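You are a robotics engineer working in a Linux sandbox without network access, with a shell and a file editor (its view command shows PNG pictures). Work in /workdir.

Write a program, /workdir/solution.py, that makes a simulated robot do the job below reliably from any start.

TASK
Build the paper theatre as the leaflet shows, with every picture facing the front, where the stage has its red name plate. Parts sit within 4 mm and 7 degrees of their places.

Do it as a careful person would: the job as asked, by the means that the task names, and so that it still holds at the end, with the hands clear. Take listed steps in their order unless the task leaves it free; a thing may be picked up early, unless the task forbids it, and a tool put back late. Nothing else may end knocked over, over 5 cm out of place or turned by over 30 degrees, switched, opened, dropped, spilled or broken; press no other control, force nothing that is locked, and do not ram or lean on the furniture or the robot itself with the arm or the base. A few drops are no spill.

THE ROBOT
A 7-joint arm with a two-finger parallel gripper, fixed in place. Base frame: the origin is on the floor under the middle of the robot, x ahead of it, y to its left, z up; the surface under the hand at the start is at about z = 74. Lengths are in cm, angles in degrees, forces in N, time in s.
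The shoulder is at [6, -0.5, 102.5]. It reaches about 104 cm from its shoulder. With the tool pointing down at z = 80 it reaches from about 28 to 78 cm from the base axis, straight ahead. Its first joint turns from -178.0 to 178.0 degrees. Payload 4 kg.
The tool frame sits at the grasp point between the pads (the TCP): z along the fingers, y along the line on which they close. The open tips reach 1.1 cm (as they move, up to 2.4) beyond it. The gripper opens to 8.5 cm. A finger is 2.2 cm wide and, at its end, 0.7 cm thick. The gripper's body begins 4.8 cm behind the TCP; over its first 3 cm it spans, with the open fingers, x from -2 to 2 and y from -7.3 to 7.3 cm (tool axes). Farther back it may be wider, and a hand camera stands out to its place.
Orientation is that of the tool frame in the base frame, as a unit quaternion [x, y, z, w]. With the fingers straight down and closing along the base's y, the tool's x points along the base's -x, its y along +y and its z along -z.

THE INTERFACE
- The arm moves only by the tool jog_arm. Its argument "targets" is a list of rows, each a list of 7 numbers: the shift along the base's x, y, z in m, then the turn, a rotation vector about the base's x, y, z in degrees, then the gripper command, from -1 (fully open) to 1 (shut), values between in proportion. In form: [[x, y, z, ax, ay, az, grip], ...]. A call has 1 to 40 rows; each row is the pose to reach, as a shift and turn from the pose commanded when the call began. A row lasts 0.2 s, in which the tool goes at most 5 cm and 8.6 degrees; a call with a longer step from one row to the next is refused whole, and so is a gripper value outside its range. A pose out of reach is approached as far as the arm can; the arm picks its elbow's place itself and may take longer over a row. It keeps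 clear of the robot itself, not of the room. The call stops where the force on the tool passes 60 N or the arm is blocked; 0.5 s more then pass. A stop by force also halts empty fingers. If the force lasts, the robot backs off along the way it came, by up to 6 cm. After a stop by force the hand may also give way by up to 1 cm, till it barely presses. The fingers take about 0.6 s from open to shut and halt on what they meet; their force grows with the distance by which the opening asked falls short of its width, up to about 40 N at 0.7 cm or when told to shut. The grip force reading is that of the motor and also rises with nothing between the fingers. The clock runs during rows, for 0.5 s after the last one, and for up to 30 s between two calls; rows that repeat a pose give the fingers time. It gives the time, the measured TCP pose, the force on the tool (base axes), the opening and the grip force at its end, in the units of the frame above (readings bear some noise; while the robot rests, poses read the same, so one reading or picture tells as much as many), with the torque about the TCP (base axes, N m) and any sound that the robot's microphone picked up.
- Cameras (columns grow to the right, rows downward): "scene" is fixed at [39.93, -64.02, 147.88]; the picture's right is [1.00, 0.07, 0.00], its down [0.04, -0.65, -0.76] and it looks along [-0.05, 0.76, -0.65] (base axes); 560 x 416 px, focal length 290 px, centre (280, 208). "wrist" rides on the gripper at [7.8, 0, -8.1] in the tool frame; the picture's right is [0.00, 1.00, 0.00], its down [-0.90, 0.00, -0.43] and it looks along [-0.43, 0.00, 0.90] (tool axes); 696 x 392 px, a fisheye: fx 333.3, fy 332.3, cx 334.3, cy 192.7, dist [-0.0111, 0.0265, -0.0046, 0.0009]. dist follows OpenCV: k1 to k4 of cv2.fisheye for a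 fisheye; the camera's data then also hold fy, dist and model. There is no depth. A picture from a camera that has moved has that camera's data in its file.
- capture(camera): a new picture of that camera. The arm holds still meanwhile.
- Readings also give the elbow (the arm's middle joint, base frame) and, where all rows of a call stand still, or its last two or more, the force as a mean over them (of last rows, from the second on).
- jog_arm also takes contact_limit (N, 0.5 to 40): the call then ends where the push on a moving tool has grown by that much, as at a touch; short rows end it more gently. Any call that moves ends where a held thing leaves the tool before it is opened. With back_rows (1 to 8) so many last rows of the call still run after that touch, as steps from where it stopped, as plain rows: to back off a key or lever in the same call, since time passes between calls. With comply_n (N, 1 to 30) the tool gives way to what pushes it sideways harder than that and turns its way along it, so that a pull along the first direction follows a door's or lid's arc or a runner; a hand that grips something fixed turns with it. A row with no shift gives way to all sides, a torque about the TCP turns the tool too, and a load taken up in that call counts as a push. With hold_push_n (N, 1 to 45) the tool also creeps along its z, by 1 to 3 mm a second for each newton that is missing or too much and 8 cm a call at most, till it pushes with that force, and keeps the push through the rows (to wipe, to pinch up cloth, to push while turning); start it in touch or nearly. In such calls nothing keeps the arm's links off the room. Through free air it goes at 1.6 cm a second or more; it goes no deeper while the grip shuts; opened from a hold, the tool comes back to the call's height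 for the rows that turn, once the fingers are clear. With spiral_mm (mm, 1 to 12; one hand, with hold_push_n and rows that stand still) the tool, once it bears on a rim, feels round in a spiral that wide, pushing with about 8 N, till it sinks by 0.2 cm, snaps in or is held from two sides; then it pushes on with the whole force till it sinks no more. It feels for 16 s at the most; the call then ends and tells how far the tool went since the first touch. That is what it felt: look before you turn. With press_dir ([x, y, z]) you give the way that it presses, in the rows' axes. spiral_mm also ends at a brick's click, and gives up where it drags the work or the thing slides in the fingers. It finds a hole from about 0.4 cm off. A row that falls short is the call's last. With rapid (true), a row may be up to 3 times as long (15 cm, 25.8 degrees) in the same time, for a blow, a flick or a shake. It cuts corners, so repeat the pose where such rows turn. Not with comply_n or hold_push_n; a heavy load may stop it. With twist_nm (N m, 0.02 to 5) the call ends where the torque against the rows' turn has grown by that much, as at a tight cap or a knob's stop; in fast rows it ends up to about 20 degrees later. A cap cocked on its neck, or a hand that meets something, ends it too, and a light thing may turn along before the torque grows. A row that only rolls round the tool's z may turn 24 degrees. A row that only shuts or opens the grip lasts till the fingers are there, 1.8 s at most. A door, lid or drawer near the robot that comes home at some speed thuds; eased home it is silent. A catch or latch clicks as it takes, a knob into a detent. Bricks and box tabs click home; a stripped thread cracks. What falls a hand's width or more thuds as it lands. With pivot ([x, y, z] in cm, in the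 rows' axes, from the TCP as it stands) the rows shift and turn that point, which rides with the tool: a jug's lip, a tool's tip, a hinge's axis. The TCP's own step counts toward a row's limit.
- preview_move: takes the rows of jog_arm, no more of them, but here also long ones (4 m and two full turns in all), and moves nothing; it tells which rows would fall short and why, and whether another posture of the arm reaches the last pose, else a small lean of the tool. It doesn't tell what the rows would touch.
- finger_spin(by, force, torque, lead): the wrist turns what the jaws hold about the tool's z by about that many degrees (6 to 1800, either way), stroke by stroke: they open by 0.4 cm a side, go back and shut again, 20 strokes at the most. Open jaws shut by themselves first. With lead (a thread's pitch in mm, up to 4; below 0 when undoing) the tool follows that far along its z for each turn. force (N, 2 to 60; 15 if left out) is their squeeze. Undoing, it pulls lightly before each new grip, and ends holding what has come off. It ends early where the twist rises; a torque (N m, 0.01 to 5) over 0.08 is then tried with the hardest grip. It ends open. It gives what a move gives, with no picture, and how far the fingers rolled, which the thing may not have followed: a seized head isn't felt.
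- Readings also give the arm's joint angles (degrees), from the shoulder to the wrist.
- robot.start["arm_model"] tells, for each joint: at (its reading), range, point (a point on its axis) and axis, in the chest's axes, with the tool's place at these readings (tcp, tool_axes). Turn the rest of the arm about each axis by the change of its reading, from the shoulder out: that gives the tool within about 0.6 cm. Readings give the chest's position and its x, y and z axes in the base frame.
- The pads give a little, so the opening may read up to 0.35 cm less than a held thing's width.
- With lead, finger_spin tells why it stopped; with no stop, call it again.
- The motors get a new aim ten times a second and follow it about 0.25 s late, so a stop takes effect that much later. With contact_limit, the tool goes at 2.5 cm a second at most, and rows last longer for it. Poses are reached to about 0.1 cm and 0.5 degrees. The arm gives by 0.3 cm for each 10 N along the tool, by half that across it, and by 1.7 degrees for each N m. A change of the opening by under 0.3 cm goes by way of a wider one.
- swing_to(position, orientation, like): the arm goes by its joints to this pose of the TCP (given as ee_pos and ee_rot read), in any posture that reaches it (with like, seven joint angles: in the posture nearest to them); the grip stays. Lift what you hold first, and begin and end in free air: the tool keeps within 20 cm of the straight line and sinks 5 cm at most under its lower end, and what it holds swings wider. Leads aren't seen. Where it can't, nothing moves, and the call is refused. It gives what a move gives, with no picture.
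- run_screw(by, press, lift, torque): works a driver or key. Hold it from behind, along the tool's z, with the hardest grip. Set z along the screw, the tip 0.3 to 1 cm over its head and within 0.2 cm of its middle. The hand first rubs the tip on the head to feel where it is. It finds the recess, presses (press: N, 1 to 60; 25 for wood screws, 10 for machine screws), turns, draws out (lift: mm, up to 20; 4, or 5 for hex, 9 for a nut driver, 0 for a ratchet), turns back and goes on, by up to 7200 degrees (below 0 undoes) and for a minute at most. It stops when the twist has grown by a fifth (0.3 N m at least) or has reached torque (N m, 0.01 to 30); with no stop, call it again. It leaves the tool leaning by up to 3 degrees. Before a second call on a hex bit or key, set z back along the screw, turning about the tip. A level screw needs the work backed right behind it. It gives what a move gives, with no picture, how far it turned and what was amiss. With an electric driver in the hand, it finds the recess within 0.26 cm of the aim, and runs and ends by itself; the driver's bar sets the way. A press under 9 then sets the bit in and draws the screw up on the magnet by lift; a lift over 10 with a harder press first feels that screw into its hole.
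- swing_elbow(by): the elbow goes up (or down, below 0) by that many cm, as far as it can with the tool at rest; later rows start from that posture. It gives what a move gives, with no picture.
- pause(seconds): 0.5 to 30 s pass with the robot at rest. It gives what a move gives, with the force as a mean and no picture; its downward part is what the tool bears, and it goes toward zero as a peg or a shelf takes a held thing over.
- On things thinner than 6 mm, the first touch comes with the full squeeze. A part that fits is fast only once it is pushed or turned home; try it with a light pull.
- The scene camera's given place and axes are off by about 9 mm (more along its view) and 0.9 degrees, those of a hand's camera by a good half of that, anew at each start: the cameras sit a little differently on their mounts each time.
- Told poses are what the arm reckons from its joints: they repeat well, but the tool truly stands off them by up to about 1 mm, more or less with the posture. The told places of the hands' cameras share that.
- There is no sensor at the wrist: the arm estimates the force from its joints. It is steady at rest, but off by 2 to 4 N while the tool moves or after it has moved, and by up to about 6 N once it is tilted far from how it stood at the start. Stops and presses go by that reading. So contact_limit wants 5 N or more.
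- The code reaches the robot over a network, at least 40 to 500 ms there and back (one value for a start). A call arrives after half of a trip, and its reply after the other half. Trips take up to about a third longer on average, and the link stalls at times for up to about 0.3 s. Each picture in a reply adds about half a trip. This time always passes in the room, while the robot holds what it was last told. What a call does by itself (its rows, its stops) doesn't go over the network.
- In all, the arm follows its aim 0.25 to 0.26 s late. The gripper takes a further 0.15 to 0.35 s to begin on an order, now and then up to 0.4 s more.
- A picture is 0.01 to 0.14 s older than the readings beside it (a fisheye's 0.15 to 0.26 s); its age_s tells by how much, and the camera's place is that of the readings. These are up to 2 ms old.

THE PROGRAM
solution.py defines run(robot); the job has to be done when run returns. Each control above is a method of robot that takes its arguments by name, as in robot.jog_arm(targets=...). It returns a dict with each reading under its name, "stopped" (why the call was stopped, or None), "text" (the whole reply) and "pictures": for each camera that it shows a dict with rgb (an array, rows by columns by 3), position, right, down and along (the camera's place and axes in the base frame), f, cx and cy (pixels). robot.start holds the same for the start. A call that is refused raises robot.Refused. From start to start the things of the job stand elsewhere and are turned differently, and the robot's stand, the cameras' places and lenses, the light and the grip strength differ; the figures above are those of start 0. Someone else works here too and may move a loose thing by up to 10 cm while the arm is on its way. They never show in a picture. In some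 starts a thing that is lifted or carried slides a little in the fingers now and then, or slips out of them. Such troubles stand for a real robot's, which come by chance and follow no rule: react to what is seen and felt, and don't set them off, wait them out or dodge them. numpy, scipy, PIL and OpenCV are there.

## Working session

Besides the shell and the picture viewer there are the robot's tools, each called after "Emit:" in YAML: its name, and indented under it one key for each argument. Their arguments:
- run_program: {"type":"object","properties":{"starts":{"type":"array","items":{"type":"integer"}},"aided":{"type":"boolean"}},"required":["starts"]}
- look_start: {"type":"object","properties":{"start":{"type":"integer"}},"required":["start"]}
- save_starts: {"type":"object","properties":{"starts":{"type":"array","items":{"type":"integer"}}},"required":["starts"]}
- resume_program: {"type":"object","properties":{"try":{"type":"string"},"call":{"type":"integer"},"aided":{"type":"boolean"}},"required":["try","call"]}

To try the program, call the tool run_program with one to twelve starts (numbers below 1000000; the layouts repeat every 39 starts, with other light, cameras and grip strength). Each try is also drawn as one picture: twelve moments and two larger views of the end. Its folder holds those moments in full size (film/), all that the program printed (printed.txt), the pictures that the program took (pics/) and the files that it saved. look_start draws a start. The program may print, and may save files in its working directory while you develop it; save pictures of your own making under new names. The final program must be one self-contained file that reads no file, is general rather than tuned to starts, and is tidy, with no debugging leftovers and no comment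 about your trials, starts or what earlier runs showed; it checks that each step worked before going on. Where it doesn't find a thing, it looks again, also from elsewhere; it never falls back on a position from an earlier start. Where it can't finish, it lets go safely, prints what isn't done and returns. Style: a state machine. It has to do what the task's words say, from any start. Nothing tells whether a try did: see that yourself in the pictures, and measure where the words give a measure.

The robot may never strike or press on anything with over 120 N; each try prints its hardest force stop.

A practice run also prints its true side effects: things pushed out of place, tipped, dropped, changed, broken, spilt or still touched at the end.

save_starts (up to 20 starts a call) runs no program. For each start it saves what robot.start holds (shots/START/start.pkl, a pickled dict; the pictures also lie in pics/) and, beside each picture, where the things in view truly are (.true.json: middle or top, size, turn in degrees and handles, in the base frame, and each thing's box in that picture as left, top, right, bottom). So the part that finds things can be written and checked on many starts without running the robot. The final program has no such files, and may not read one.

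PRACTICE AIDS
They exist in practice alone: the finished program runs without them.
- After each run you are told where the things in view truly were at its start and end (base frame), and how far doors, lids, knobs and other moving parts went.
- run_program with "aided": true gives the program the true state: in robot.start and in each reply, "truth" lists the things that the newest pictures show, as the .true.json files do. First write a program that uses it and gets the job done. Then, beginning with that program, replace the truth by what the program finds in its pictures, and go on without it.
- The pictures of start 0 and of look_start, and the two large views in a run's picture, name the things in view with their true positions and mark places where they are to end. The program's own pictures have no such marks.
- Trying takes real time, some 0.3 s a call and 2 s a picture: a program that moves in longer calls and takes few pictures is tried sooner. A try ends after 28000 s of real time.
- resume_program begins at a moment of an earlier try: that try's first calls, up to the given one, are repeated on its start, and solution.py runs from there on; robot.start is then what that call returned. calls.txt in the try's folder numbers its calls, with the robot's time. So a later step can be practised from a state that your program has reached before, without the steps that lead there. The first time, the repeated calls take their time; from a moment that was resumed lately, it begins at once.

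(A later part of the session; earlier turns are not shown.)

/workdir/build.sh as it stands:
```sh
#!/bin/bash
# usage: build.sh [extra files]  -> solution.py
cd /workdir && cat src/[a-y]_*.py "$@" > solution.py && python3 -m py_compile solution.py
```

```bash
cd /workdir && sed -n 1,330p src/g_job.py
```

```text
# ------------------------------------------------------------------ the job


class Unfinished(Exception):
    """The job cannot go on."""


class Moved(Exception):
    """A thing is not where it was seen before."""


def camera_pose(eye, yaw, lean=(0, 0)):
    """The tool's pose that puts the wrist camera at this place."""
    T = tool_pose((0, 0, 0), yaw, lean)
    return pose(np.asarray(eye) - at(T, told_mount()[:3, 3])) @ T


def round_shoulder(radius, angle, z):
    return np.append(SHOULDER[:2] + radius * heading(angle), z)


def middle_of(thing):
    return at(thing.pose @ thing.solids[0].place, thing.solids[0].corners).mean(0)[:2]


SURVEYS = [[camera_pose(round_shoulder(36, angle, 126), angle - 25) for angle in (62, 36, 10, -18)],
           [camera_pose(round_shoulder(33, angle, 114), angle - 15) for angle in (-35, -10, 15, 40, 65)],
           [camera_pose(round_shoulder(46, angle, 126), angle - 180, 25 * heading(angle)) for angle in (62, 36, 10, -18)]]
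SEARCH_GRID = [round_shoulder(radius, angle, 0)[:2] for radius in (45, 63) for angle in range(-40, 61, 20)]

# Where to aim at one try after another: along a slot and across it.
CARD_AIMS = [(0, 0), (0, 0), (0, 0.15), (0, -0.15), (0.45, 0), (-0.45, 0), (0.9, 0), (-0.9, 0), (0, 0.32), (0, -0.32),
             (1.35, 0), (-1.35, 0), (0.45, 0.15), (-0.45, 0.15), (0.45, -0.15), (-0.45, -0.15), (0, 0.5), (0, -0.5)]
CREST_AIMS = [(0, 0), (0, 0), (0, 0.12), (0, -0.12), (0.3, 0), (-0.3, 0), (0, 0), (0, 0.25), (0, -0.25)]
RIM_AIMS = [(0, 0), (0, 0), (0, -0.06), (0, 0.06), (0, -0.12), (0, 0.12), (0.2, 0), (-0.2, 0), (0, -0.2), (0, 0.2), (0, 0)]
BEAM_AIMS = [(0, 0), (0, 0.22), (0, -0.22), (0, 0.22), (0, -0.22), (0.15, 0.45), (-0.15, -0.45), (0, 0)]

# A card's way into a slot's mouth: across it, and over its rim.  One that is held by its rims goes in straight.
WIGGLE = [(0, 0.1), (0, -0.03), (0.11, -0.1), (-0.11, -0.2), (0.11, -0.3), (0, -0.42)]
PECK = [(0, 0.1), (0, -0.5)]


class Job:
    """The state machine.  Each state is a method that does its step, checks it and returns the next state."""

    def __init__(self, robot):
        self.arm, self.world = Arm(robot), World()
        for card in self.world.cards:
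            card.grasps = face_grasps(card)
        first, second = self.world.beams
        first.grasps = second.grasps = beam_grasps(first)
        self.views, self.tries = [], Counter()
        self.lost = {}
        self.calibrated = self.goal_seen = False
        self.transfer = self.held = self.gripped = self.origin = self.failure = None
        self.misses = 0

    # ---------------------------------------------------------- getting about

    def count(self, what, limit):
        """Counts a try and gives how many came before it.  Too many end the job."""
        self.tries[what] += 1
        if self.tries[what] > limit:
            raise Unfinished(f"could not {what}")
        return self.tries[what] - 1

    def safe_height(self, T):
        """The TCP's height at which the hand, turned like this, and its load pass over everything."""
        world, tops = self.world, [TABLE_Z + 14.0]
        for solid, place in world.solids(but=[world.leaflet, self.held]):
            tops.append(at(place, solid.corners)[:, 2].max())
        points = hand_cloud(2.0)[0]
        if self.held:
            points = np.concatenate([points, at(self.held.local, self.held.solids[0].corners)])
        return max(tops) + 2.5 + T[2, 3] - at(T, points)[:, 2].min()

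    def overhead(self, T):
        """The way from a pose straight up to the safe height."""
        line = plumb_line(T, self.safe_height(T)) or [within_reach(T, 0.5)]
        return plumb_line(T, self.safe_height(line[-1])) or line

    def travel(self, T):
        """Climbs, and crosses over to above this pose."""
        arm, climb, end = self.arm, self.overhead(self.arm.pose), self.overhead(T)[-1]
        if arm.wrist_flipped:
            arm.move(*climb)
            arm.swing(climb[-1])
            climb = climb[-1:]
        crossing = [self.overhead(P)[-1] for P in way_through([climb[-1], end], 4.4, 7.8)[2:-1:3]]
        arm.move(*climb, climb[-1], *crossing, end)
        arm.lift_elbow()

    def descend(self, T):
        line = [P for P in plumb_line(T, self.arm.pose[2, 3] - 1.0)[::-1] if P[2, 3] > T[2, 3] + 1.0]
        self.arm.move(*line, within_reach(T))

    def withdraw(self):
        """Takes the hand up and back toward the robot."""
        here = self.arm.pose
        home = turned_like(here, round_shoulder(42, bearing(here), max(here[2, 3], 96)))
        self.travel(home)
        self.arm.move(raised(home, max(112 - home[2, 3], 0)))

    def look_round(self, place):
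        """Pictures of a place from all sides.  They also set right the stage and the boards near it."""
        arm, world, views = self.arm, self.world, []
        obstacles, yaws = Obstacles(world, self.held), bearing(tool_pose((*place, 97), 0)) - np.arange(30, 360, 60)
        for yaw in yaws if arm.reading["joint angles"][6] > 0 else yaws[::-1]:
            T = self.overhead(camera_pose((*(place - 13 * heading(yaw)), TABLE_Z + 32), yaw))[-1]
            while obstacles.clearance(within_reach(T, 0.6), FULL_OPENING) < 0.55:
                T = raised(T, 2.0)
            if not views:
                self.travel(T)
                if not self.held:
                    arm.set_fingers(FULL_OPENING)
            arm.move(within_reach(T, 0.6))
            views.append(arm.look())
        for slab in world.slabs:
            if np.linalg.norm(middle_of(slab) - place) < 30:
                found = refit(world, slab, views, 1.0)
                if convincing(found):
                    slab.put(found.pose)
        return views

    def locate(self, slab, view, focus):
        """Corrects the pose of the stage or a board by a picture, and tells whether that showed it."""
        for shift in (0, 2.5):
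            found = refit(self.world, slab, [view], shift, focus)
            if convincing(found):
                slab.put(found.pose)
                return True
        return False

    # ---------------------------------------------------------- getting to know the table

    def survey(self):
        attempt = self.count("find all the parts", 2 * len(SURVEYS))
        first, *others = SURVEYS[attempt % len(SURVEYS)]
        self.withdraw()
        self.arm.set_fingers(0)
        self.arm.swing(first)
        self.arm.move(first)
        self.views = [self.arm.look()] + self.views[:4 * bool(attempt % len(SURVEYS))]
        for T in others:
            self.arm.move(T)
            self.views.insert(0, self.arm.look())
        return self.find_parts if self.calibrated else self.calibrate_camera

    def calibrate_camera(self):
        arm, world, stage, close = self.arm, self.world, self.world.stage, []
        found = find_slab(world, stage, self.views, calibrated=False)
        if found.match < 0.55:
            return self.survey
        stage.put(found.pose)
        (x, y), edges, solids = stage.pose[:2, 3], world.edges(stage), world.hiders(stage)
        angle = bearing(tool_pose((x, y, 90), 0))
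        self.travel(tool_pose((x, y, 93), angle - 45))
        for z, opening, yaws in ((93, FULL_OPENING, (-45, -135, -225, -315)), (84, 1.0, (-315, -225, -135, -45))):
            arm.set_fingers(opening)
            for yaw in yaws:
                arm.move(within_reach(tool_pose((x, y, z), angle + yaw), 0.6))
                close.append(arm.look())
                if len(close) == 4 and all(fit_alone(edges, stage.pose, view, solids).match < 0.55 for view in close[2:]):
                    return self.survey
        found = calibrate(arm.mount, edges, stage.pose, close + self.views, solids)
        if found.match < 0.62:
            arm.mount[:] = told_mount()
            return self.survey
        stage.put(found.pose)
        self.views += close[:4]
        self.calibrated = True
        return self.find_parts

    def find_parts(self):
        world, views = self.world, self.views
        for slab in world.slabs:
            found = Fit(None) if slab.pose is None else refit(world, slab, nearest(views, slab.pose[:3, 3], 3), 2.0)
            if not convincing(found):
                found = find_slab(world, slab, views)
            if found.match < 0.48:
                return self.survey
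            slab.put(raised(found.pose, TABLE_Z - found.pose[2, 3]))
        world.leaflet.put(find_leaflet(world, views).pose)
        for beam in world.beams:
            if beam.pose is None:
                found = find_beam(world, beam, views)
                if found.match < 0.4:
                    return self.survey
                beam.put(found.pose)
        return self.choose

    # ---------------------------------------------------------- picking up

    def choose(self):
        if self.failure:
            return self.finish
        if self.lost:
            return self.search
        if all(part.carrier is self.world.stage for part in self.world.parts):
            return self.inspect
        self.transfer = next_transfer(self.world)
        if self.transfer:
            return self.approach
        self.count("find room for the hand at the next part", 2)
        for part in self.world.parts:
            if part.carrier in (None, self.world.table):
                self.lose(part)
        return self.search if self.lost else self.survey

    def sight(self, thing, views):
        """Corrects the pose of the thing to be picked up by the latest pictures."""
        world = self.world
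        if thing in world.beams:
            found = refit_beam(world, thing, views)
            if not convincing(found, 0.4):
                raise Moved(thing)
            thing.put(found.pose, thing.carrier)
        elif thing.carrier is world.table:
            found = refit_stray(world, thing, views, (0.3, 0.1, 0.3, 0.5, 3.0, 0.5))
            if convincing(found, 0.6):
                thing.put(found.pose, thing.carrier)
        elif not self.locate(thing.carrier, views[-1], thing.local[:3, 3]):
            raise Moved(thing.carrier)

    def approach(self):
        thing, grasp, arm = self.transfer.thing, self.transfer.grasp, self.arm
        self.count(f"pick up the {thing.name}", 16)
        planned = thing.pose
        self.travel(planned @ grasp.entry)
        arm.set_fingers(self.transfer.pick_opening)
        views = [arm.look()]
        self.sight(thing, views)
        if displacement(thing, thing.pose, planned) > 1.0:
            return self.choose
        T = thing.pose @ grasp.entry
        if thing.carrier is self.world.table:
            self.descend(backed_off(thing, T, self.transfer.pick_opening))
        else:
            self.descend(raised(T, top_of(thing) + 1.0 - at(T, (0, 0, 2.4))[2]))
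        self.sight(thing, views + [arm.look()])
        return self.grip

    def grip(self):
        thing, grasp, arm = self.transfer.thing, self.transfer.grasp, self.arm
        T, tips = thing.pose @ grasp.entry, (0, 0, 2.0)
        back = arm.pose[:3, 3] - T[:3, 3] if thing.carrier is self.world.table else (0, 0, arm.pose[2, 3] - T[2, 3])
        way = [arm.followable(within_reach(pose(part * np.array(back)) @ T), tips) for part in (0.85, 0.4, 0)]
        if grasp.on_rim:
            least, most = self.pinch_rims(way), grasp.width + 1.0
        elif arm.feel(*way):
            arm.set_fingers(0)
            least, most = 0.45 * grasp.width, grasp.width + 0.35
        else:
            raise Blocked()
        self.gripped = pose((inv(arm.pose) @ T)[:3, 3] * (1, 0, 1)) @ inv(grasp.tool)
        if grasp.arc and arm.width > least:
            arm.move(*map(within_reach, scoop_way(thing.pose, grasp)), step=0.6)
        if not least < arm.width < most:
            arm.set_fingers(max(self.transfer.pick_opening, arm.width + 0.8))
            self.distrust_grasp()
            raise Moved(thing)
        self.origin, self.held, self.misses = (thing.carrier, thing.local, arm.pose), thing, 0
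        thing.carrier, thing.local, arm.least_width = arm, self.gripped, least
        return self.lift

    def pinch_rims(self, way):
        """Finds the ground by touch and shuts the fingers gently along it.  Gives the least width that shows a hold."""
        arm, width, T = self.arm, self.transfer.grasp.width, way[-1]
        arm.feel(*way, raised(T, -0.8), limit=7.0, step=0.25)
        if arm.pose[2, 3] > T[2, 3] + 0.3:
            raise Blocked()
        growth = (tip_reach(width) - tip_reach(arm.width)) * -T[2, 2]
        arm.move(raised(arm.pose, max(growth - 0.04, T[2, 3] - 0.3 - arm.pose[2, 3], 0)))
        arm.set_fingers(width + 0.35, width + 0.35)
        for opening in (width - 0.45, width - 0.77, width - 1.09):
            arm.set_fingers(*[opening] * 3)
            if arm.width > opening + 0.15:
                break
        return opening + 0.08

    def distrust_grasp(self):
        """Has a loose card taken in another way next time."""
        thing, failed = self.transfer.thing, self.transfer.grasp
        for grasp in thing.grasps if failed.on_rim or thing.carrier is self.world.table else ():
            if np.linalg.norm((grasp.tool - failed.tool)[:3, 3]) < 0.7:
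                grasp.cost += 2.5

    def lift(self):
        arm, (carrier, place, tool) = self.arm, self.origin
        shifts = way_out(self.world, self.held, tool, arm.width) if carrier in (None, self.world.table) else STRAIGHT_UP
        arm.move(*(within_reach(pose(shift) @ tool) for shift in shifts), step=0.5)
        aside = pose(shifts[-1] * (1, 1, 0))
        self.origin = carrier, aside @ place, aside @ tool
        view = arm.look()
        if carrier in self.world.slabs and self.held in self.world.cards:
            found = refit(self.world, carrier, [view], focus=place[:3, 3])
            if found.match < 0.35 or found.pose[2, 3] > TABLE_Z + 0.6:
                return self.lower_back
        if not self.check_hold(view) and self.count(f"see how the {self.held.name} is held", 8) % 2 == 0:
            return self.lower_back
        return self.carry if self.hold_suits() else self.lower_back

    def check_hold(self, view):
        """Corrects how the held thing sits in the hand, where the camera can see that.  Tells whether all is well."""
        thing = self.held
        if thing in self.world.beams:
            found = refit_held_beam(self.world, thing, view)
        elif self.transfer.grasp.on_rim:
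            found = refit_held_card(self.world, thing, view, self.gripped)
        else:
            return True
        if found.match > 0.45:
            thing.local = inv(view.tool) @ found.pose
        return found.match > 0.3

    def hold_suits(self):
        """Whether the hand has room at the goal, with the thing held as it is."""
        transfer, tool = self.transfer, inv(self.held.local)
        change = inv(transfer.grasp.tool) @ tool
        if np.linalg.norm(change[:3, 3]) < 0.8 and np.linalg.norm(turn_of(change)) < 8:
            return True
        obstacles = Obstacles(self.world, self.held)
        cost, opening = berth(transfer.goal.pose @ tool, transfer.grasp.width, RELEASE_SLACKS, obstacles)
        transfer.release_opening = opening or transfer.release_opening
        return np.isfinite(cost)

    # ---------------------------------------------------------- setting down
```

```bash
cd /workdir && sed -n 331,600p src/g_job.py; cat z_dev.py; cat ex9.py; cat ex11.py; cat rs.sh
```

```text
    def target(self):
        """Where the held thing is to go, in its carrier's frame, as things stand and after the misses so far."""
        world, goal, local = self.world, self.transfer.goal, self.transfer.goal.local
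        if self.held is world.crest and goal.final:
            left, right = sorted((at(beam.local, (BEAM_SLOT, 0, 0)) for beam in world.beams), key=lambda slot: slot[0])
            between = flat(*(left + right)[:2] / 2, 0, np.degrees(np.arctan2(*(right - left)[1::-1])))
            local = between @ pose(-local[:3, 3] * (1, 1, 0)) @ local
        return pose((*self.aims()[self.misses], 0)) @ local

    def entry(self):
        """The target as the held thing comes to it.  A holder's slot is tight, so there one corner goes first."""
        world, card, goal, target = self.world, self.held, self.transfer.goal, self.target()
        if not goal.depth or goal.carrier is world.stage:
            return target
        obstacles, width = Obstacles(world, card), self.arm.width
        effort = lambda local: berth(goal.carrier.pose @ local @ inv(card.local), width, RELEASE_SLACKS, obstacles)[0]
        return next((local for local in on_a_corner(card, target) if np.isfinite(effort(local))), target)

    def aims(self):
        if self.held in self.world.beams:
            return BEAM_AIMS
        return RIM_AIMS if self.transfer.grasp.on_rim else CREST_AIMS if self.held is self.world.crest else CARD_AIMS

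    def tool_at(self, local, height=0.0):
        """The tool's pose that has the held thing this high over a pose in its carrier's frame."""
        T = raised(self.transfer.goal.carrier.pose @ local @ inv(self.held.local), height)
        return self.arm.followable(within_reach(T), self.held.local[:3, 3])

    def look_at_goal(self):
        goal, view = self.transfer.goal, self.arm.look()
        self.check_hold(view)
        self.goal_seen = goal.carrier is self.world.table or self.locate(goal.carrier, view, goal.local[:3, 3])
        if goal.final:
            follow_beams(self.world, view)
        return view

    def carry(self):
        goal = self.transfer.goal
        self.travel(goal.pose @ inv(self.held.local))
        view = self.look_at_goal()
        if goal.depth and not self.goal_seen and (self.misses or in_sight(self.world, goal.carrier, view) > 0.15):
            if self.count(f"see where the {self.held.name} goes", 12) % 2 == 0:
                raise Moved(goal.carrier)
        if not self.hold_suits():
            return self.put_back
        self.descend(self.tool_at(self.entry(), goal.depth + 3.0))
        return self.align

    def align(self):
        depth = self.transfer.goal.depth
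        for gap in (0.8, 0.35) if depth else (0.8,):
            self.look_at_goal()
            if not self.arm.feel(self.tool_at(self.entry(), depth + gap)):
                return self.note_miss if depth else self.release
        self.look_at_goal()
        return self.insert if depth else self.set_down

    def set_down(self):
        self.arm.feel(self.tool_at(self.target(), -0.4), limit=6.0, step=0.25)
        return self.release

    def insert(self):
        arm, thing, goal, target = self.arm, self.held, self.transfer.goal, self.target()
        beam, on_rim, entry = thing in self.world.beams, self.transfer.grasp.on_rim, self.entry()
        way = [self.tool_at(pose((0, across, 0)) @ entry, goal.depth + height)
               for across, height in ([] if beam else PECK if on_rim else WIGGLE)]
        if not np.allclose(entry, target):
            way.append(self.tool_at(target, goal.depth - 0.6))
        arm.feel(*way, self.tool_at(target, -0.1), limit=7.0 if on_rim else 11.0, step=0.25)
        if beam or on_rim:
            self.check_hold(arm.look())
        corners = thing.solids[0].corners
        gaps = (at(thing.pose, corners) - at(goal.carrier.pose @ target, corners))[:, 2]
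        if gaps.mean() > max(goal.depth - 0.6, 0.35) or beam and gaps.max() > 0.65:
            return self.gather if beam else self.note_miss
        if goal.final and (beam or thing is self.world.crest):
            arm.feel(self.tool_at(goal.local, max(gaps.mean(), 0) + 0.1), step=0.15)
        return self.release

    def gather(self):
        """The beam rests on a card that leans.  It drags the cards' tops toward where it aims next."""
        (_, now), (_, ahead) = BEAM_AIMS[self.misses], BEAM_AIMS[(self.misses + 1) % len(BEAM_AIMS)]
        way = (ahead + 0.25 * np.sign(ahead) - now) * self.world.stage.pose[:3, 1]
        self.arm.feel(pose(way) @ self.arm.pose, step=0.2)
        return self.note_miss

    def note_miss(self):
        arm, transfer = self.arm, self.transfer
        arm.move(within_reach(raised(arm.pose, 2.2)), step=0.7)
        self.misses += 1
        if self.misses == len(self.aims()):
            return self.put_back
        if not self.goal_seen:
            return self.carry
        unseen = self.held in self.world.cards and not transfer.grasp.on_rim
        return self.gauge if unseen and self.misses % 5 == 1 else self.align

    def gauge(self):
        """Touches down beside the slot, to learn how far the card has slid in the fingers."""
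        arm, card, goal = self.arm, self.held, self.transfer.goal
        beside, surface = pose((0, -0.55, 0)) @ self.target(), goal.pose[2, 3] + goal.depth
        arm.feel(self.tool_at(beside, card.pose[2, 3] - goal.pose[2, 3]))
        if not arm.feel(self.tool_at(beside, goal.depth - 1.0), limit=7.0, step=0.25):
            card.put(raised(card.pose, surface - card.pose[2, 3]), arm)
        arm.move(self.tool_at(beside, goal.depth + 1.5), step=0.7)
        return self.align

    def let_go(self, opening, carrier, local):
        """Opens the fingers in two steps, so that the thing stays as it stands, and lifts them clear of it."""
        arm, thing = self.arm, self.held
        self.held, arm.least_width = None, 0.0
        loose = max(arm.width, self.transfer.grasp.width) + 0.35
        thing.carrier, thing.local = carrier, local
        arm.set_fingers(loose, loose, loose, max(opening, loose + 0.35))
        if self.transfer.grasp.on_rim:
            arm.move(within_reach(backed_off(thing, arm.pose, arm.width)), step=1.0)
        arm.move(*plumb_line(arm.pose, max(top_of(thing) + 4.5, arm.pose[2, 3] + 1.0)), step=2.0)

    def release(self):
        world, transfer, thing = self.world, self.transfer, self.held
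        self.let_go(transfer.release_opening, transfer.goal.carrier, transfer.goal.local)
        if self.origin[0] is world.table or thing in world.cards and not transfer.goal.final:
            return self.lose(thing)
        return self.verify if transfer.goal.final else self.choose

    def verify(self):
        arm, world, stage, thing = self.arm, self.world, self.world.stage, self.transfer.thing
        near_side = np.sign(at(inv(stage.pose), SHOULDER)[:2] - thing.local[:2, 3])
        aside = near_side * ((5, 0) if thing in world.beams else (0, 8))
        for place in (thing.local[:2, 3] + aside, thing.local[:2, 3] - aside):
            self.travel(turned_like(arm.pose, at(stage.pose, (*place, 16))))
            view = arm.look()
            self.locate(stage, view, (*place, 8))
            found = refit_seated(world, thing, [view])
            if found.count > 12 and found.match > 0.55:
                thing.put(found.pose, stage)
                follow_beams(world, view)
                return self.choose
        return self.lose(thing)

    # ---------------------------------------------------------- mishaps

    def lose(self, thing, places=()):
        """Has a thing searched for: at these places or where it should be, and then all over the table."""
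        places = list(places) or [middle_of(thing)]
        self.lost[thing] = places + sorted(SEARCH_GRID, key=lambda place: np.linalg.norm(place - places[0]))
        return self.search

    def search(self):
        world, (thing, places) = self.world, next(iter(self.lost.items()))
        if not places:
            raise Unfinished(f"could not find the {thing.name}")
        self.count(f"keep track of the {thing.name}", 40)
        place = places.pop(0)
        found = find_again(world, thing, self.look_round(place), place)
        if found.match < 0.5:
            return self.search
        if thing in world.slabs:
            thing.put(found.pose)
        else:
            settle(world, thing, found.pose)
        if np.linalg.norm(middle_of(thing) - place) > 9:
            places.insert(0, middle_of(thing))
            return self.search
        del self.lost[thing]
        return self.carry if self.held else self.choose

    def note_slip(self):
        """The thing has fallen somewhere on the way from where it was taken."""
        thing, self.held = self.held, None
        here, origin = self.arm.pose[:2, 3], self.origin[2][:2, 3]
        length = np.linalg.norm(origin - here)
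        self.distrust_grasp()
        thing.put(None)
        self.lost.clear()
        places = [here + unit(origin - here) * min(back, length) for back in np.arange(4, length + 18, 18)]
        return self.lose(thing, places + [self.transfer.goal.pose[:2, 3]])

    def retreat(self):
        """After a touch where none was expected, the hand goes up and the step is begun anew."""
        arm = self.arm
        self.count("move freely", 10)
        if not self.held and arm.width < 1.0:
            arm.set_fingers(1.2)
        arm.move(within_reach(raised(arm.pose, 2.0)), step=1.0)
        if self.lost:
            return self.search
        if self.held:
            return self.carry
        if not self.transfer:
            return self.survey
        thing = self.transfer.thing
        self.distrust_grasp()
        return self.lose(thing.board if thing in self.world.cards and thing.carrier is thing.board else thing)

    def put_back(self):
        """Takes the held thing back to where it was picked up."""
        self.travel(self.origin[2])
        self.descend(raised(self.origin[2], 4.0))
        return self.lower_back

    def lower_back(self):
        thing, (carrier, local, tool) = self.held, self.origin
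        self.arm.feel(tool, limit=8.0, step=0.35)
        self.let_go(self.transfer.pick_opening, carrier, local)
        self.lose(thing)
        return self.choose

    # ---------------------------------------------------------- the end

    def inspect(self):
        """A last look from all round, at the parts that only rest on others.  One that is off is set anew."""
        world = self.world
        self.count("keep the roof on", 3)
        views = self.look_round(middle_of(world.stage))
        for part in (*world.beams, world.crest):
            found = find_again(world, part, views, middle_of(part))
            if found.match < 0.5:
                self.lose(part, [middle_of(world.stage)])
            else:
                settle(world, part, found.pose)
        return self.finish if all(part.carrier is world.stage for part in world.parts) and not self.lost else self.choose

    def give_up(self):
        """Puts back what is held or, failing that, lets go of it where it touches something."""
        arm = self.arm
        self.lost.clear()
        self.tries["give up"] += 1
        if self.held and self.tries["give up"] == 1:
            return self.put_back
        if self.held:
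            self.held.put(None)
            self.held, arm.least_width = None, 0.0
            arm.feel(raised(arm.pose, TABLE_Z + 2.4 - arm.pose[2, 3]), limit=6.0)
            arm.set_fingers(arm.width + 1.5)
        return self.finish

    def finish(self):
        world = self.world
        try:
            self.withdraw()
        except (Blocked, self.arm.robot.Refused):
            print("The hand could not be taken clear.")
        left = [part.name for part in world.parts if part.carrier is not world.stage]
        if self.failure:
            print(f"Stopped: {self.failure}. Not in place: {', '.join(left) or 'nothing that is known'}.")
        else:
            print("The theatre is built.")

    def work(self, state):
        while state:
            try:
                state = state()
            except Slipped:
                state = self.note_slip
            except Moved as moved:
                state = self.lose(*moved.args)
            except (Blocked, self.arm.robot.Refused):
                state = self.retreat
            except Unfinished as reason:
                self.failure = self.failure or reason
                state = self.give_up


def run(robot):
    job = Job(robot)
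    job.work(job.survey)


# ---- development only
import pickle as _pickle, time as _time, sys as _sys, traceback as _tb
_LOG = []; _LAST = [None]
def _state():
    f = _sys._getframe(); names = []
    while f:
        if isinstance(f.f_locals.get('self'), Job) and f.f_code.co_name != 'work': names.append(f.f_code.co_name); job = f.f_locals['self']
        f = f.f_back
    if names: _LAST[:] = [job]
    return (names[-1] if names else ''), _LAST[0]
def _tname(job): return job.transfer.thing.name if job.transfer else ''
class Logged:
    def __init__(s, robot):
        s.r = robot; s.start = robot.start; s.Refused = robot.Refused; s.state = robot.start; s.n = globals().get('_N0', 0)
    def __getattr__(s, name):
        f = getattr(s.r, name)
        def call(**kw):
            s.n += 1
            tag, job = _state()
            try: r = f(**kw)
            except s.Refused as why:
                print('<%d %s refused %s>' % (s.n, tag, str(why)[:90])); s.n -= 1; raise
            e = dict(n=s.n, call=name, tag=tag, thing=_tname(job), cpu=_time.process_time(), lost=[t.name for t in job.lost])
            tr = job.transfer
            if tr: e['tr'] = dict(tool=tr.grasp.tool, entry=tr.grasp.entry, width=tr.grasp.width, rim=tr.grasp.on_rim, goal=tr.goal.local, carrier=tr.goal.carrier.name, depth=tr.goal.depth, final=tr.goal.final, cost=tr.cost, openings=(tr.pick_opening, tr.release_opening), misses=job.misses)
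            if name == 'capture':
                p = r['pictures'][kw['camera']]
                e.update(camera=kw['camera'], lens={k: v for k, v in p.items() if k != 'rgb'}, truth=r.get('truth'), mount=job.arm.mount.copy(),
                         belief={t.name: (t.local, getattr(t.carrier, 'name', 'arm' if t.carrier else None)) for t in job.world.things})
            elif name != 'preview_move':
                s.state = {k: v for k, v in r.items() if k not in ('pictures', 'truth')}; e['kw'] = kw
                if r.get('stopped') and 'as was asked' not in r['stopped']: print('[%d %s %s %s]' % (s.n, tag, e['thing'][:9], 'LEFT' if 'left the' in r['stopped'] else r['stopped'][:60]), end='')
            e['state'] = {k: v for k, v in s.state.items() if k not in ('pictures', 'truth', 'arm_model')}
            if tag in ('survey', 'search', 'retreat', 'put_back', 'lower_back', 'note_miss', 'give_up') and _LOG and _LOG[-1]['tag'] != tag:
                if tag == 'note_miss': print('m' if job.misses else '<%d miss %s>' % (s.n, e['thing'][:9]), end='')
                elif tag == 'search': print('s', end='')
                else: print('<%d %s>%s %s>' % (s.n, _LOG[-1]['tag'], tag, (e['lost'] or [e['thing']])[0][:9]), end='')
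            _LOG.append(e)
            return r
        return call
_run = run
def run(robot):
    try:
        _run(Logged(robot))
    except Exception:
        print(_tb.format_exc()[-450:])
    _pickle.dump(_LOG, open('log.pkl', 'wb'))
    print('clock', _LOG[-1]['state']['clock'], 'cpu %.0f' % _time.process_time(), 'calls', len(_LOG))

# practice driver: the whole job, with three parts dropped on purpose on their way
class DropJob(Job):
    def setup(self):
        self.rng = np.random.default_rng(int(abs(self.arm.robot.start['ee_pos'][1]) * 1000 + self.arm.robot.start['pictures']['wrist']['rgb'].sum() % 9973))
        self.to_drop = set(self.rng.choice([p.name for p in self.world.parts], 3, replace=False)); self.dropped = []
    def carry(self):
        arm, thing = self.arm, self.held
        if thing.name not in self.to_drop or not self.transfer.goal.final: return Job.carry(self)
        self.to_drop.remove(thing.name); self.dropped.append(thing)
        climb, end = self.overhead(arm.pose), self.overhead(self.transfer.goal.pose @ inv(thing.local))[-1]
        poses = way_through([arm.pose, *climb, climb[-1], end], 4.5, 8.0)
        k = int(self.rng.integers(len(climb) - 1, max(min(len(poses), 18) - 1, len(climb))))
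        O = arm.pose; part = poses[:k + 3]; w = self.transfer.grasp.width
        rows = [[*((T[:3, 3] - O[:3, 3]) / 100).tolist(), *turn_of(T @ inv(O)).tolist(), 1.0 if i < k else 1 - 2 * (w + 0.9) / 8.53] for i, T in enumerate(part + part[-1:] * 3)]
        arm.least_width = 0; arm.grip = rows[-1][6]; arm.take(arm.robot.jog_arm(targets=rows))
        print('\nDROP', thing.name, _LOG[-1]['n'], end=' ')
        raise Slipped()
    def skip(self, thing, why):
        W = self.world; print('FAIL', why, end=' '); self.dropped.remove(thing); self.lost.pop(thing, None)
        if thing not in W.cards[:-1]: raise Unfinished(why)
        W.cards.remove(thing); W.parts.remove(thing)
    def search(self):
        thing = next(iter(self.lost))
        self.tries['ring', thing.name] += 1
        if thing in self.dropped and not self.held and (self.tries['ring', thing.name] > 14 or self.tries['ring', thing.name] > 4 and thing.pose is None and not self.tries['found', thing.name]):
            self.skip(thing, 'rings'); return self.choose
        return Job.search(self)
    def choose(self):
        for thing in list(self.dropped):
            if thing.pose is not None: self.tries['found', thing.name] = 1
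            if thing.carrier is self.world.stage and thing not in self.lost: print('OK', end=' '); self.dropped.remove(thing)
        if self.failure or self.lost or not self.dropped: return Job.choose(self)
        thing = self.dropped[0]
        if self.tries[f'pick up the {thing.name}'] > 8: self.skip(thing, 'picks'); return self.choose
        if thing in self.world.cards[:-1]:
            tr = self.transfer = card_onward(self.world, thing)
            if not tr: self.skip(thing, 'no plan'); return self.choose
            state = self.approach
        else:
            state = Job.choose(self); tr = self.transfer
        if tr: print('{%s %s c%.0f}' % ('seat' if tr.goal.final else tr.goal.carrier.name[:3], 'rim' * tr.grasp.on_rim, tr.cost), end='')
        return state
def run(robot):
    job = DropJob(robot); job.setup(); job.work(job.survey)

import pickle
def restore(robot, run, n):
    L = pickle.load(open(f'/workdir/runs/{run}/log.pkl', 'rb'))
    e = [e for e in L if e['call'] == 'capture' and e['n'] <= n + 1][-1]
    job = Job(robot); by = {t.name: t for t in job.world.things}; by['arm'] = job.arm; by['table'] = job.world.table
    for t in job.world.things:
        t.local, c = e['belief'].get(t.name, (None, None)); t.carrier = by[c] if c else None
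    job.arm.mount[:] = e['mount']; job.calibrated = True; job.by = by; _LAST[:] = [job]
    job.arm.grip = [x for x in L if x['call'] == 'jog_arm' and x['n'] <= n][-1]['kw']['targets'][-1][6]
    tr = e.get('tr')
    if tr:
        g = Grasp(tr['tool'], tr['width'], 0, on_rim=tr['rim']); g.entry = tr['entry']
        job.transfer = Transfer(by[e['thing']], g, Goal(by[tr['carrier']], tr['goal'], tr['depth'], final=tr['final']), tr['openings'], 0)
        if job.transfer.thing.carrier is job.arm:
            job.held = job.transfer.thing; job.gripped = job.held.local; job.origin = (None, None, job.arm.pose); job.arm.least_width = 0.45 * tr['width']
    return job, e
class OneJob(Job):
    def choose(self):
        thing = self.only
        if not self.lost and not self.failure and thing.carrier is self.world.stage: print('OK'); return self.finish
        if self.tries[f'pick up the {thing.name}'] > 6: print('FAIL picks'); return self.finish
        state = Job.choose(self); tr = self.transfer
        if state == self.approach:
            if tr.thing is not thing: print('FAIL no plan'); return self.finish
            g = tr.grasp
            print('{%s %s c%.0f}' % ('seat' if tr.goal.final else tr.goal.carrier.name[:3], 'rim' if g.on_rim else 'scoop%.0f' % np.linalg.norm(turn_of(inv(g.tool) @ g.entry)) if g.arc else '', tr.cost), end='')
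        return state
    def search(self):
        self.tries['rings'] += 1
        if self.tries['rings'] > 12: print('FAIL rings'); return self.finish
        return Job.search(self)
def run(robot):
    # the call is the last one before a search ring begins, or the drop itself
    job, e = restore(robot, RUN, _N0 + 4); job.__class__ = OneJob
    thing = job.only = job.by[e['lost'][0]]; job.held = None; job.arm.least_width = 0
    L = pickle.load(open(f'/workdir/runs/{RUN}/log.pkl', 'rb')); ring = [x for x in L if x['call'] == 'capture' and x['n'] > _N0][:6]
    job.work(job.lose(thing, [np.mean([x['lens']['position'][:2] for x in ring], 0)]))
#!/bin/bash
# usage: rs.sh run call -> build a resume driver
cd /workdir && printf "\nRUN='$1'; _N0=$2\n" > v/cfg.py && ./build.sh v/cfg.py ${3:-ex6.py} z_dev.py
```

```bash
cd /workdir && export OMP_NUM_THREADS=1 OPENBLAS_NUM_THREADS=1 && ./build.sh && cat t18.py | head -50; (time timeout 500 python3 t18.py 0 2 4 6 8 10 12 14 16 18 20 22 24 26 28 30 32 34 36 38 > v/t18a.txt 2>&1) 2>&1 | grep real & (timeout 500 python3 t18.py 1 3 5 7 9 11 13 15 17 19 21 23 25 27 29 31 33 35 37 > v/t18b.txt 2>&1); wait; cat v/t18a.txt v/t18b.txt | cut -c1-200
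```

```text
# kinematic stand-in: runs the state machine with perfect sight, checks paths for collisions and reach
from dev import *
import dev
LEAF=pickle.load(open('leaf.pkl','rb'))
def leaflet_truth(n):
    if n in LEAF: return flat(*LEAF[n]['centre'][:2],74,LEAF[n]['yaw'])@pose((0,-9.65,0))
    p=start(n); return None
class Fake:
    class Refused(Exception): pass
    def __init__(s,n):
        st=start(n); s.T=pose(st['ee_pos']); s.T[:3,:3]=Rotation.from_quat(st['ee_rot']).as_matrix(); s.w=8.53; s.notes={}; s.rows=0; s.calls=0; s.start=s.read(); s.n=n
    def read(s): return {'ee_pos':s.T[:3,3].copy(),'ee_rot':Rotation.from_matrix(s.T[:3,:3]).as_quat(),'width':s.w,'stopped':None,'joint angles':[0]*5+[50,0]}
    def note(s,k,v):
        f=sys._getframe(); names=[]
        while f:
            if isinstance(f.f_locals.get('self'),Job) and f.f_code.co_name!='work': names.append(f.f_code.co_name)
            f=f.f_back
        k=(names[-1],s.job.transfer.thing.name if s.job.transfer else '',k); s.notes[k]=min(v,s.notes.get(k,99))
    def check(s,T,free):
        J=s.job; W=J.world
        j=joints_for(T); D=np.linalg.norm(wrist_of(T))
        if D>73.3: s.note('reach',73.3-D)
        if j[5]>115.5: s.note('j6',115.5-j[5])
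        if abs(j[6])>174: s.note('j7',174-abs(j[6]))
        if j[3]>143: s.note('j4',143-j[3])
        pts=at(T,hand_cloud(round(s.w,1))[0]); held=None
        if J.held and J.held.local is not None:
            e=J.held.edges[::3,0]; held=at(T@J.held.local,e)
        for th in W.things:
            if th.pose is None or th is J.held: continue
            for sol,P in th.placed_solids():
                b=inv(P)
                if np.linalg.norm(P[:3,3]-T[:3,3])>55: continue
                d=sol.distance(at(b,pts)).min()
                if d<(0.3 if th is W.leaflet else -0.02) and not (J.transfer and th is J.transfer.thing and not free): s.note('hand>'+th.name,d)
                if held is not None:
                    d=sol.distance(at(b,held)).min()
                    if d<(0.3 if th is W.leaflet else -0.05) and th not in (J.transfer.goal.carrier,J.origin[0]) and not ('beam' in th.name+J.held.name and J.transfer.goal.carrier is W.stage and T[2,3]<92): s.note('load>'+th.name,d)
    def jog_arm(s,targets,**kw):
        O=s.T; s.calls+=1; assert 1<=len(targets)<=40; last=O
        for r in targets:
            T=pose(turn=r[3:6])@O; T[:3,3]=O[:3,3]+np.array(r[:3])*100; s.rows+=1
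            assert np.linalg.norm(T[:3,3]-last[:3,3])<=5.001 and np.linalg.norm(turn_of(T@inv(last)))<=8.6,(r,)
            w=4.265*(1-r[6]); J=s.job
            s.w=max(w,J.transfer.grasp.width) if J.transfer and (J.held or sys._getframe(2).f_code.co_name=='grip') else w
            if np.abs(T-last).max()>1e-6:
                M=T.copy(); M[:3,3]=(T[:3,3]+last[:3,3])/2
                s.check(T,'contact_limit' not in kw and sys._getframe(3).f_code.co_name!='let_go')
            last=T
        s.T=last; return s.read()
real	5m10.600s
The theatre is built.
0 calls 208 rows 1328 []  []
The theatre is built.
2 calls 232 rows 1900 ['s:o', 's:u']  []
The theatre is built.
4 calls 220 rows 1432 ['s:u']  []
The theatre is built.
6 calls 220 rows 1439 ['f:u']  []
The theatre is built.
8 calls 220 rows 1476 ['s:u']  []
The theatre is built.
10 calls 244 rows 1753 ['f:f', 'f:o', 'f:u'] NOLEAF []
The theatre is built.
12 calls 208 rows 1323 []  []
The theatre is built.
14 calls 208 rows 1332 []  []
The theatre is built.
16 calls 220 rows 1424 ['f:u'] NOLEAF []
The theatre is built.
18 calls 208 rows 1315 [] NOLEAF []
The theatre is built.
20 calls 208 rows 1477 []  []
The theatre is built.
22 calls 208 rows 1431 []  []
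The theatre is built.
24 calls 208 rows 1346 [] NOLEAF []
The theatre is built.
26 calls 208 rows 1344 [] NOLEAF []
The theatre is built.
28 calls 208 rows 1347 []  []
The theatre is built.
30 calls 208 rows 1342 [] NOLEAF []
The theatre is built.
32 calls 208 rows 1512 [] NOLEAF []
The theatre is built.
34 calls 208 rows 1331 [] NOLEAF []
The theatre is built.
36 calls 220 rows 1558 ['f:u'] NOLEAF []
The theatre is built.
38 calls 220 rows 1443 ['s:u'] NOLEAF []
The theatre is built.
1 calls 208 rows 1357 []  []
The theatre is built.
3 calls 208 rows 1738 []  []
The theatre is built.
5 calls 220 rows 1797 ['f:u']  []
The theatre is built.
7 calls 208 rows 1324 []  []
The theatre is built.
9 calls 208 rows 1447 []  []
The theatre is built.
11 calls 220 rows 1417 ['s:u'] NOLEAF []
The theatre is built.
13 calls 208 rows 1424 []  []
The theatre is built.
15 calls 258 rows 1888 ['f:f', 'f:f', 'f:o', 'f:u']  []
The theatre is built.
17 calls 208 rows 1341 [] NOLEAF []
The theatre is built.
19 calls 209 rows 1507 []  []
The theatre is built.
21 calls 208 rows 1386 [] NOLEAF []
The theatre is built.
23 calls 208 rows 1334 [] NOLEAF []
The theatre is built.
25 calls 245 rows 1692 ['s:f', 's:o', 's:u']  []
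The theatre is built.
27 calls 208 rows 1315 [] NOLEAF []
The theatre is built.
29 calls 208 rows 1319 [] NOLEAF []
The theatre is built.
31 calls 208 rows 1343 [] NOLEAF []
The theatre is built.
33 calls 208 rows 1492 [] NOLEAF []
The theatre is built.
35 calls 208 rows 1328 []  []
The theatre is built.
37 calls 208 rows 1352 [] NOLEAF []
```

```bash
cd /workdir && ./build.sh && wc solution.py
```

```text
  2474  15412 123902 solution.py
```

Emit:
run_program:
  starts: [189,190]

```text
start 189: the program ran to its end; ended at 839 s after 442 calls; force stops 0; side effects: none; picture: runs/041_start189/film.png
truly, at the start (base frame, cm): theatre stage middle [54.3, 5.4, 75.3], turned 164.0 degrees; fountain figure middle [45.2, 32.6, 78.2], turned -91.0 degrees; armchair figure middle [45.3, 39.0, 78.0], turned -91.0 degrees; flower urn figure middle [51.2, 32.5, 78.0], turned -91.0 degrees; dancer figure middle [51.3, 38.9, 78.7], turned -91.0 degrees; footlight strip middle [57.2, 35.5, 76.7], turned -91.0 degrees; garden backdrop middle [66.1, -21.0, 81.2], turned -90.0 degrees; tree wing middle [52.6, -15.9, 81.0], turned -90.0 degrees; tree wing middle [52.6, -26.1, 81.0], turned -90.0 degrees; column wing middle [45.8, -15.3, 81.0], turned -90.0 degrees; column wing middle [45.8, -26.7, 81.0], turned -90.0 degrees; stage arch middle [59.2, -21.0, 81.2], turned -90.0 degrees; roof beam middle [48.5, 42.8, 75.9], turned -176.0 degrees; roof beam middle [49.9, 21.6, 75.9], turned -91.0 degrees; roof crest middle [63.6, 31.2, 77.2], turned -91.0 degrees; figure board middle [53.6, 31.4, 74.9], turned -91.0 degrees
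truly, at the end (base frame, cm): theatre stage middle [54.3, 5.4, 75.3], turned 164.0 degrees; fountain figure middle [53.1, 1.4, 78.7], turned 164.0 degrees; armchair figure middle [56.4, 3.3, 78.4], turned 164.0 degrees; flower urn figure middle [51.5, 4.7, 78.4], turned 164.0 degrees; dancer figure middle [54.8, 6.9, 79.2], turned 164.0 degrees; footlight strip middle [56.3, 12.3, 77.1], turned 164.0 degrees; garden backdrop middle [52.4, -1.3, 81.6], turned 164.0 degrees; tree wing middle [59.6, -0.4, 81.4], turned 164.0 degrees; tree wing middle [46.7, 3.2, 81.4], turned 164.0 degrees; column wing middle [61.0, 2.1, 81.4], turned 164.0 degrees; column wing middle [46.8, 6.0, 81.4], turned 164.0 degrees; stage arch middle [55.5, 9.7, 81.6], turned 164.0 degrees; roof beam middle [61.8, 1.9, 87.7], turned 164.0 degrees; roof beam middle [46.0, 6.4, 87.7], turned 164.0 degrees; roof crest middle [55.1, 8.3, 89.7], turned 164.0 degrees
The theatre is built.

start 190: the program ran to its end; ended at 576 s after 375 calls; force stops 0; side effects: none; picture: runs/041_start190/film.png
truly, at the start (base frame, cm): theatre stage middle [53.0, 4.5, 75.3], turned -90.0 degrees; fountain figure middle [42.0, 32.5, 78.2], turned -79.0 degrees; armchair figure middle [40.7, 38.8, 78.0], turned -79.0 degrees; flower urn figure middle [47.8, 33.7, 78.0], turned -79.0 degrees; dancer figure middle [46.6, 40.0, 78.7], turned -79.0 degrees; footlight strip middle [53.1, 38.0, 76.7], turned -79.0 degrees; garden backdrop middle [59.5, -19.7, 81.2], turned -86.0 degrees; tree wing middle [45.8, -15.5, 81.0], turned -86.0 degrees; tree wing middle [46.5, -25.7, 81.0], turned -86.0 degrees; column wing middle [39.0, -15.4, 81.0], turned -86.0 degrees; column wing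 middle [39.7, -26.7, 81.0], turned -86.0 degrees; stage arch middle [52.7, -20.2, 81.2], turned -86.0 degrees; roof beam middle [48.1, 27.1, 75.9], turned -79.0 degrees; roof beam middle [37.7, 9.7, 75.1], turned 153.0 degrees; roof crest middle [60.3, 35.1, 77.2], turned -79.0 degrees; scenery board middle [49.5, -20.4, 74.9], turned -86.0 degrees
truly, at the end (base frame, cm): theatre stage middle [53.0, 4.5, 75.3], turned -90.0 degrees; fountain figure middle [57.2, 4.5, 78.7], turned -90.0 degrees; armchair figure middle [54.4, 7.1, 78.4], turned -90.0 degrees; flower urn figure middle [54.4, 1.9, 78.4], turned -90.0 degrees; dancer figure middle [51.4, 4.6, 79.2], turned -90.0 degrees; footlight strip middle [45.8, 4.5, 77.1], turned -90.0 degrees; garden backdrop middle [60.0, 4.5, 81.6], turned -90.0 degrees; tree wing middle [57.2, 11.2, 81.4], turned -90.0 degrees; tree wing middle [57.2, -2.2, 81.4], turned -90.0 degrees; column wing middle [54.4, 11.9, 81.4], turned -90.0 degrees; column wing middle [54.4, -2.8, 81.4], turned -90.0 degrees; stage arch middle [48.6, 4.5, 81.6], turned -90.0 degrees; roof beam middle [54.3, -3.7, 87.7], turned -90.0 degrees; roof beam middle [54.3, 12.7, 87.7], turned -90.0 degrees; roof crest middle [50.0, 4.4, 89.7], turned -90.0 degrees; scenery board middle [49.5, -20.4, 74.9], turned -86.0 degrees
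The theatre is built.
```

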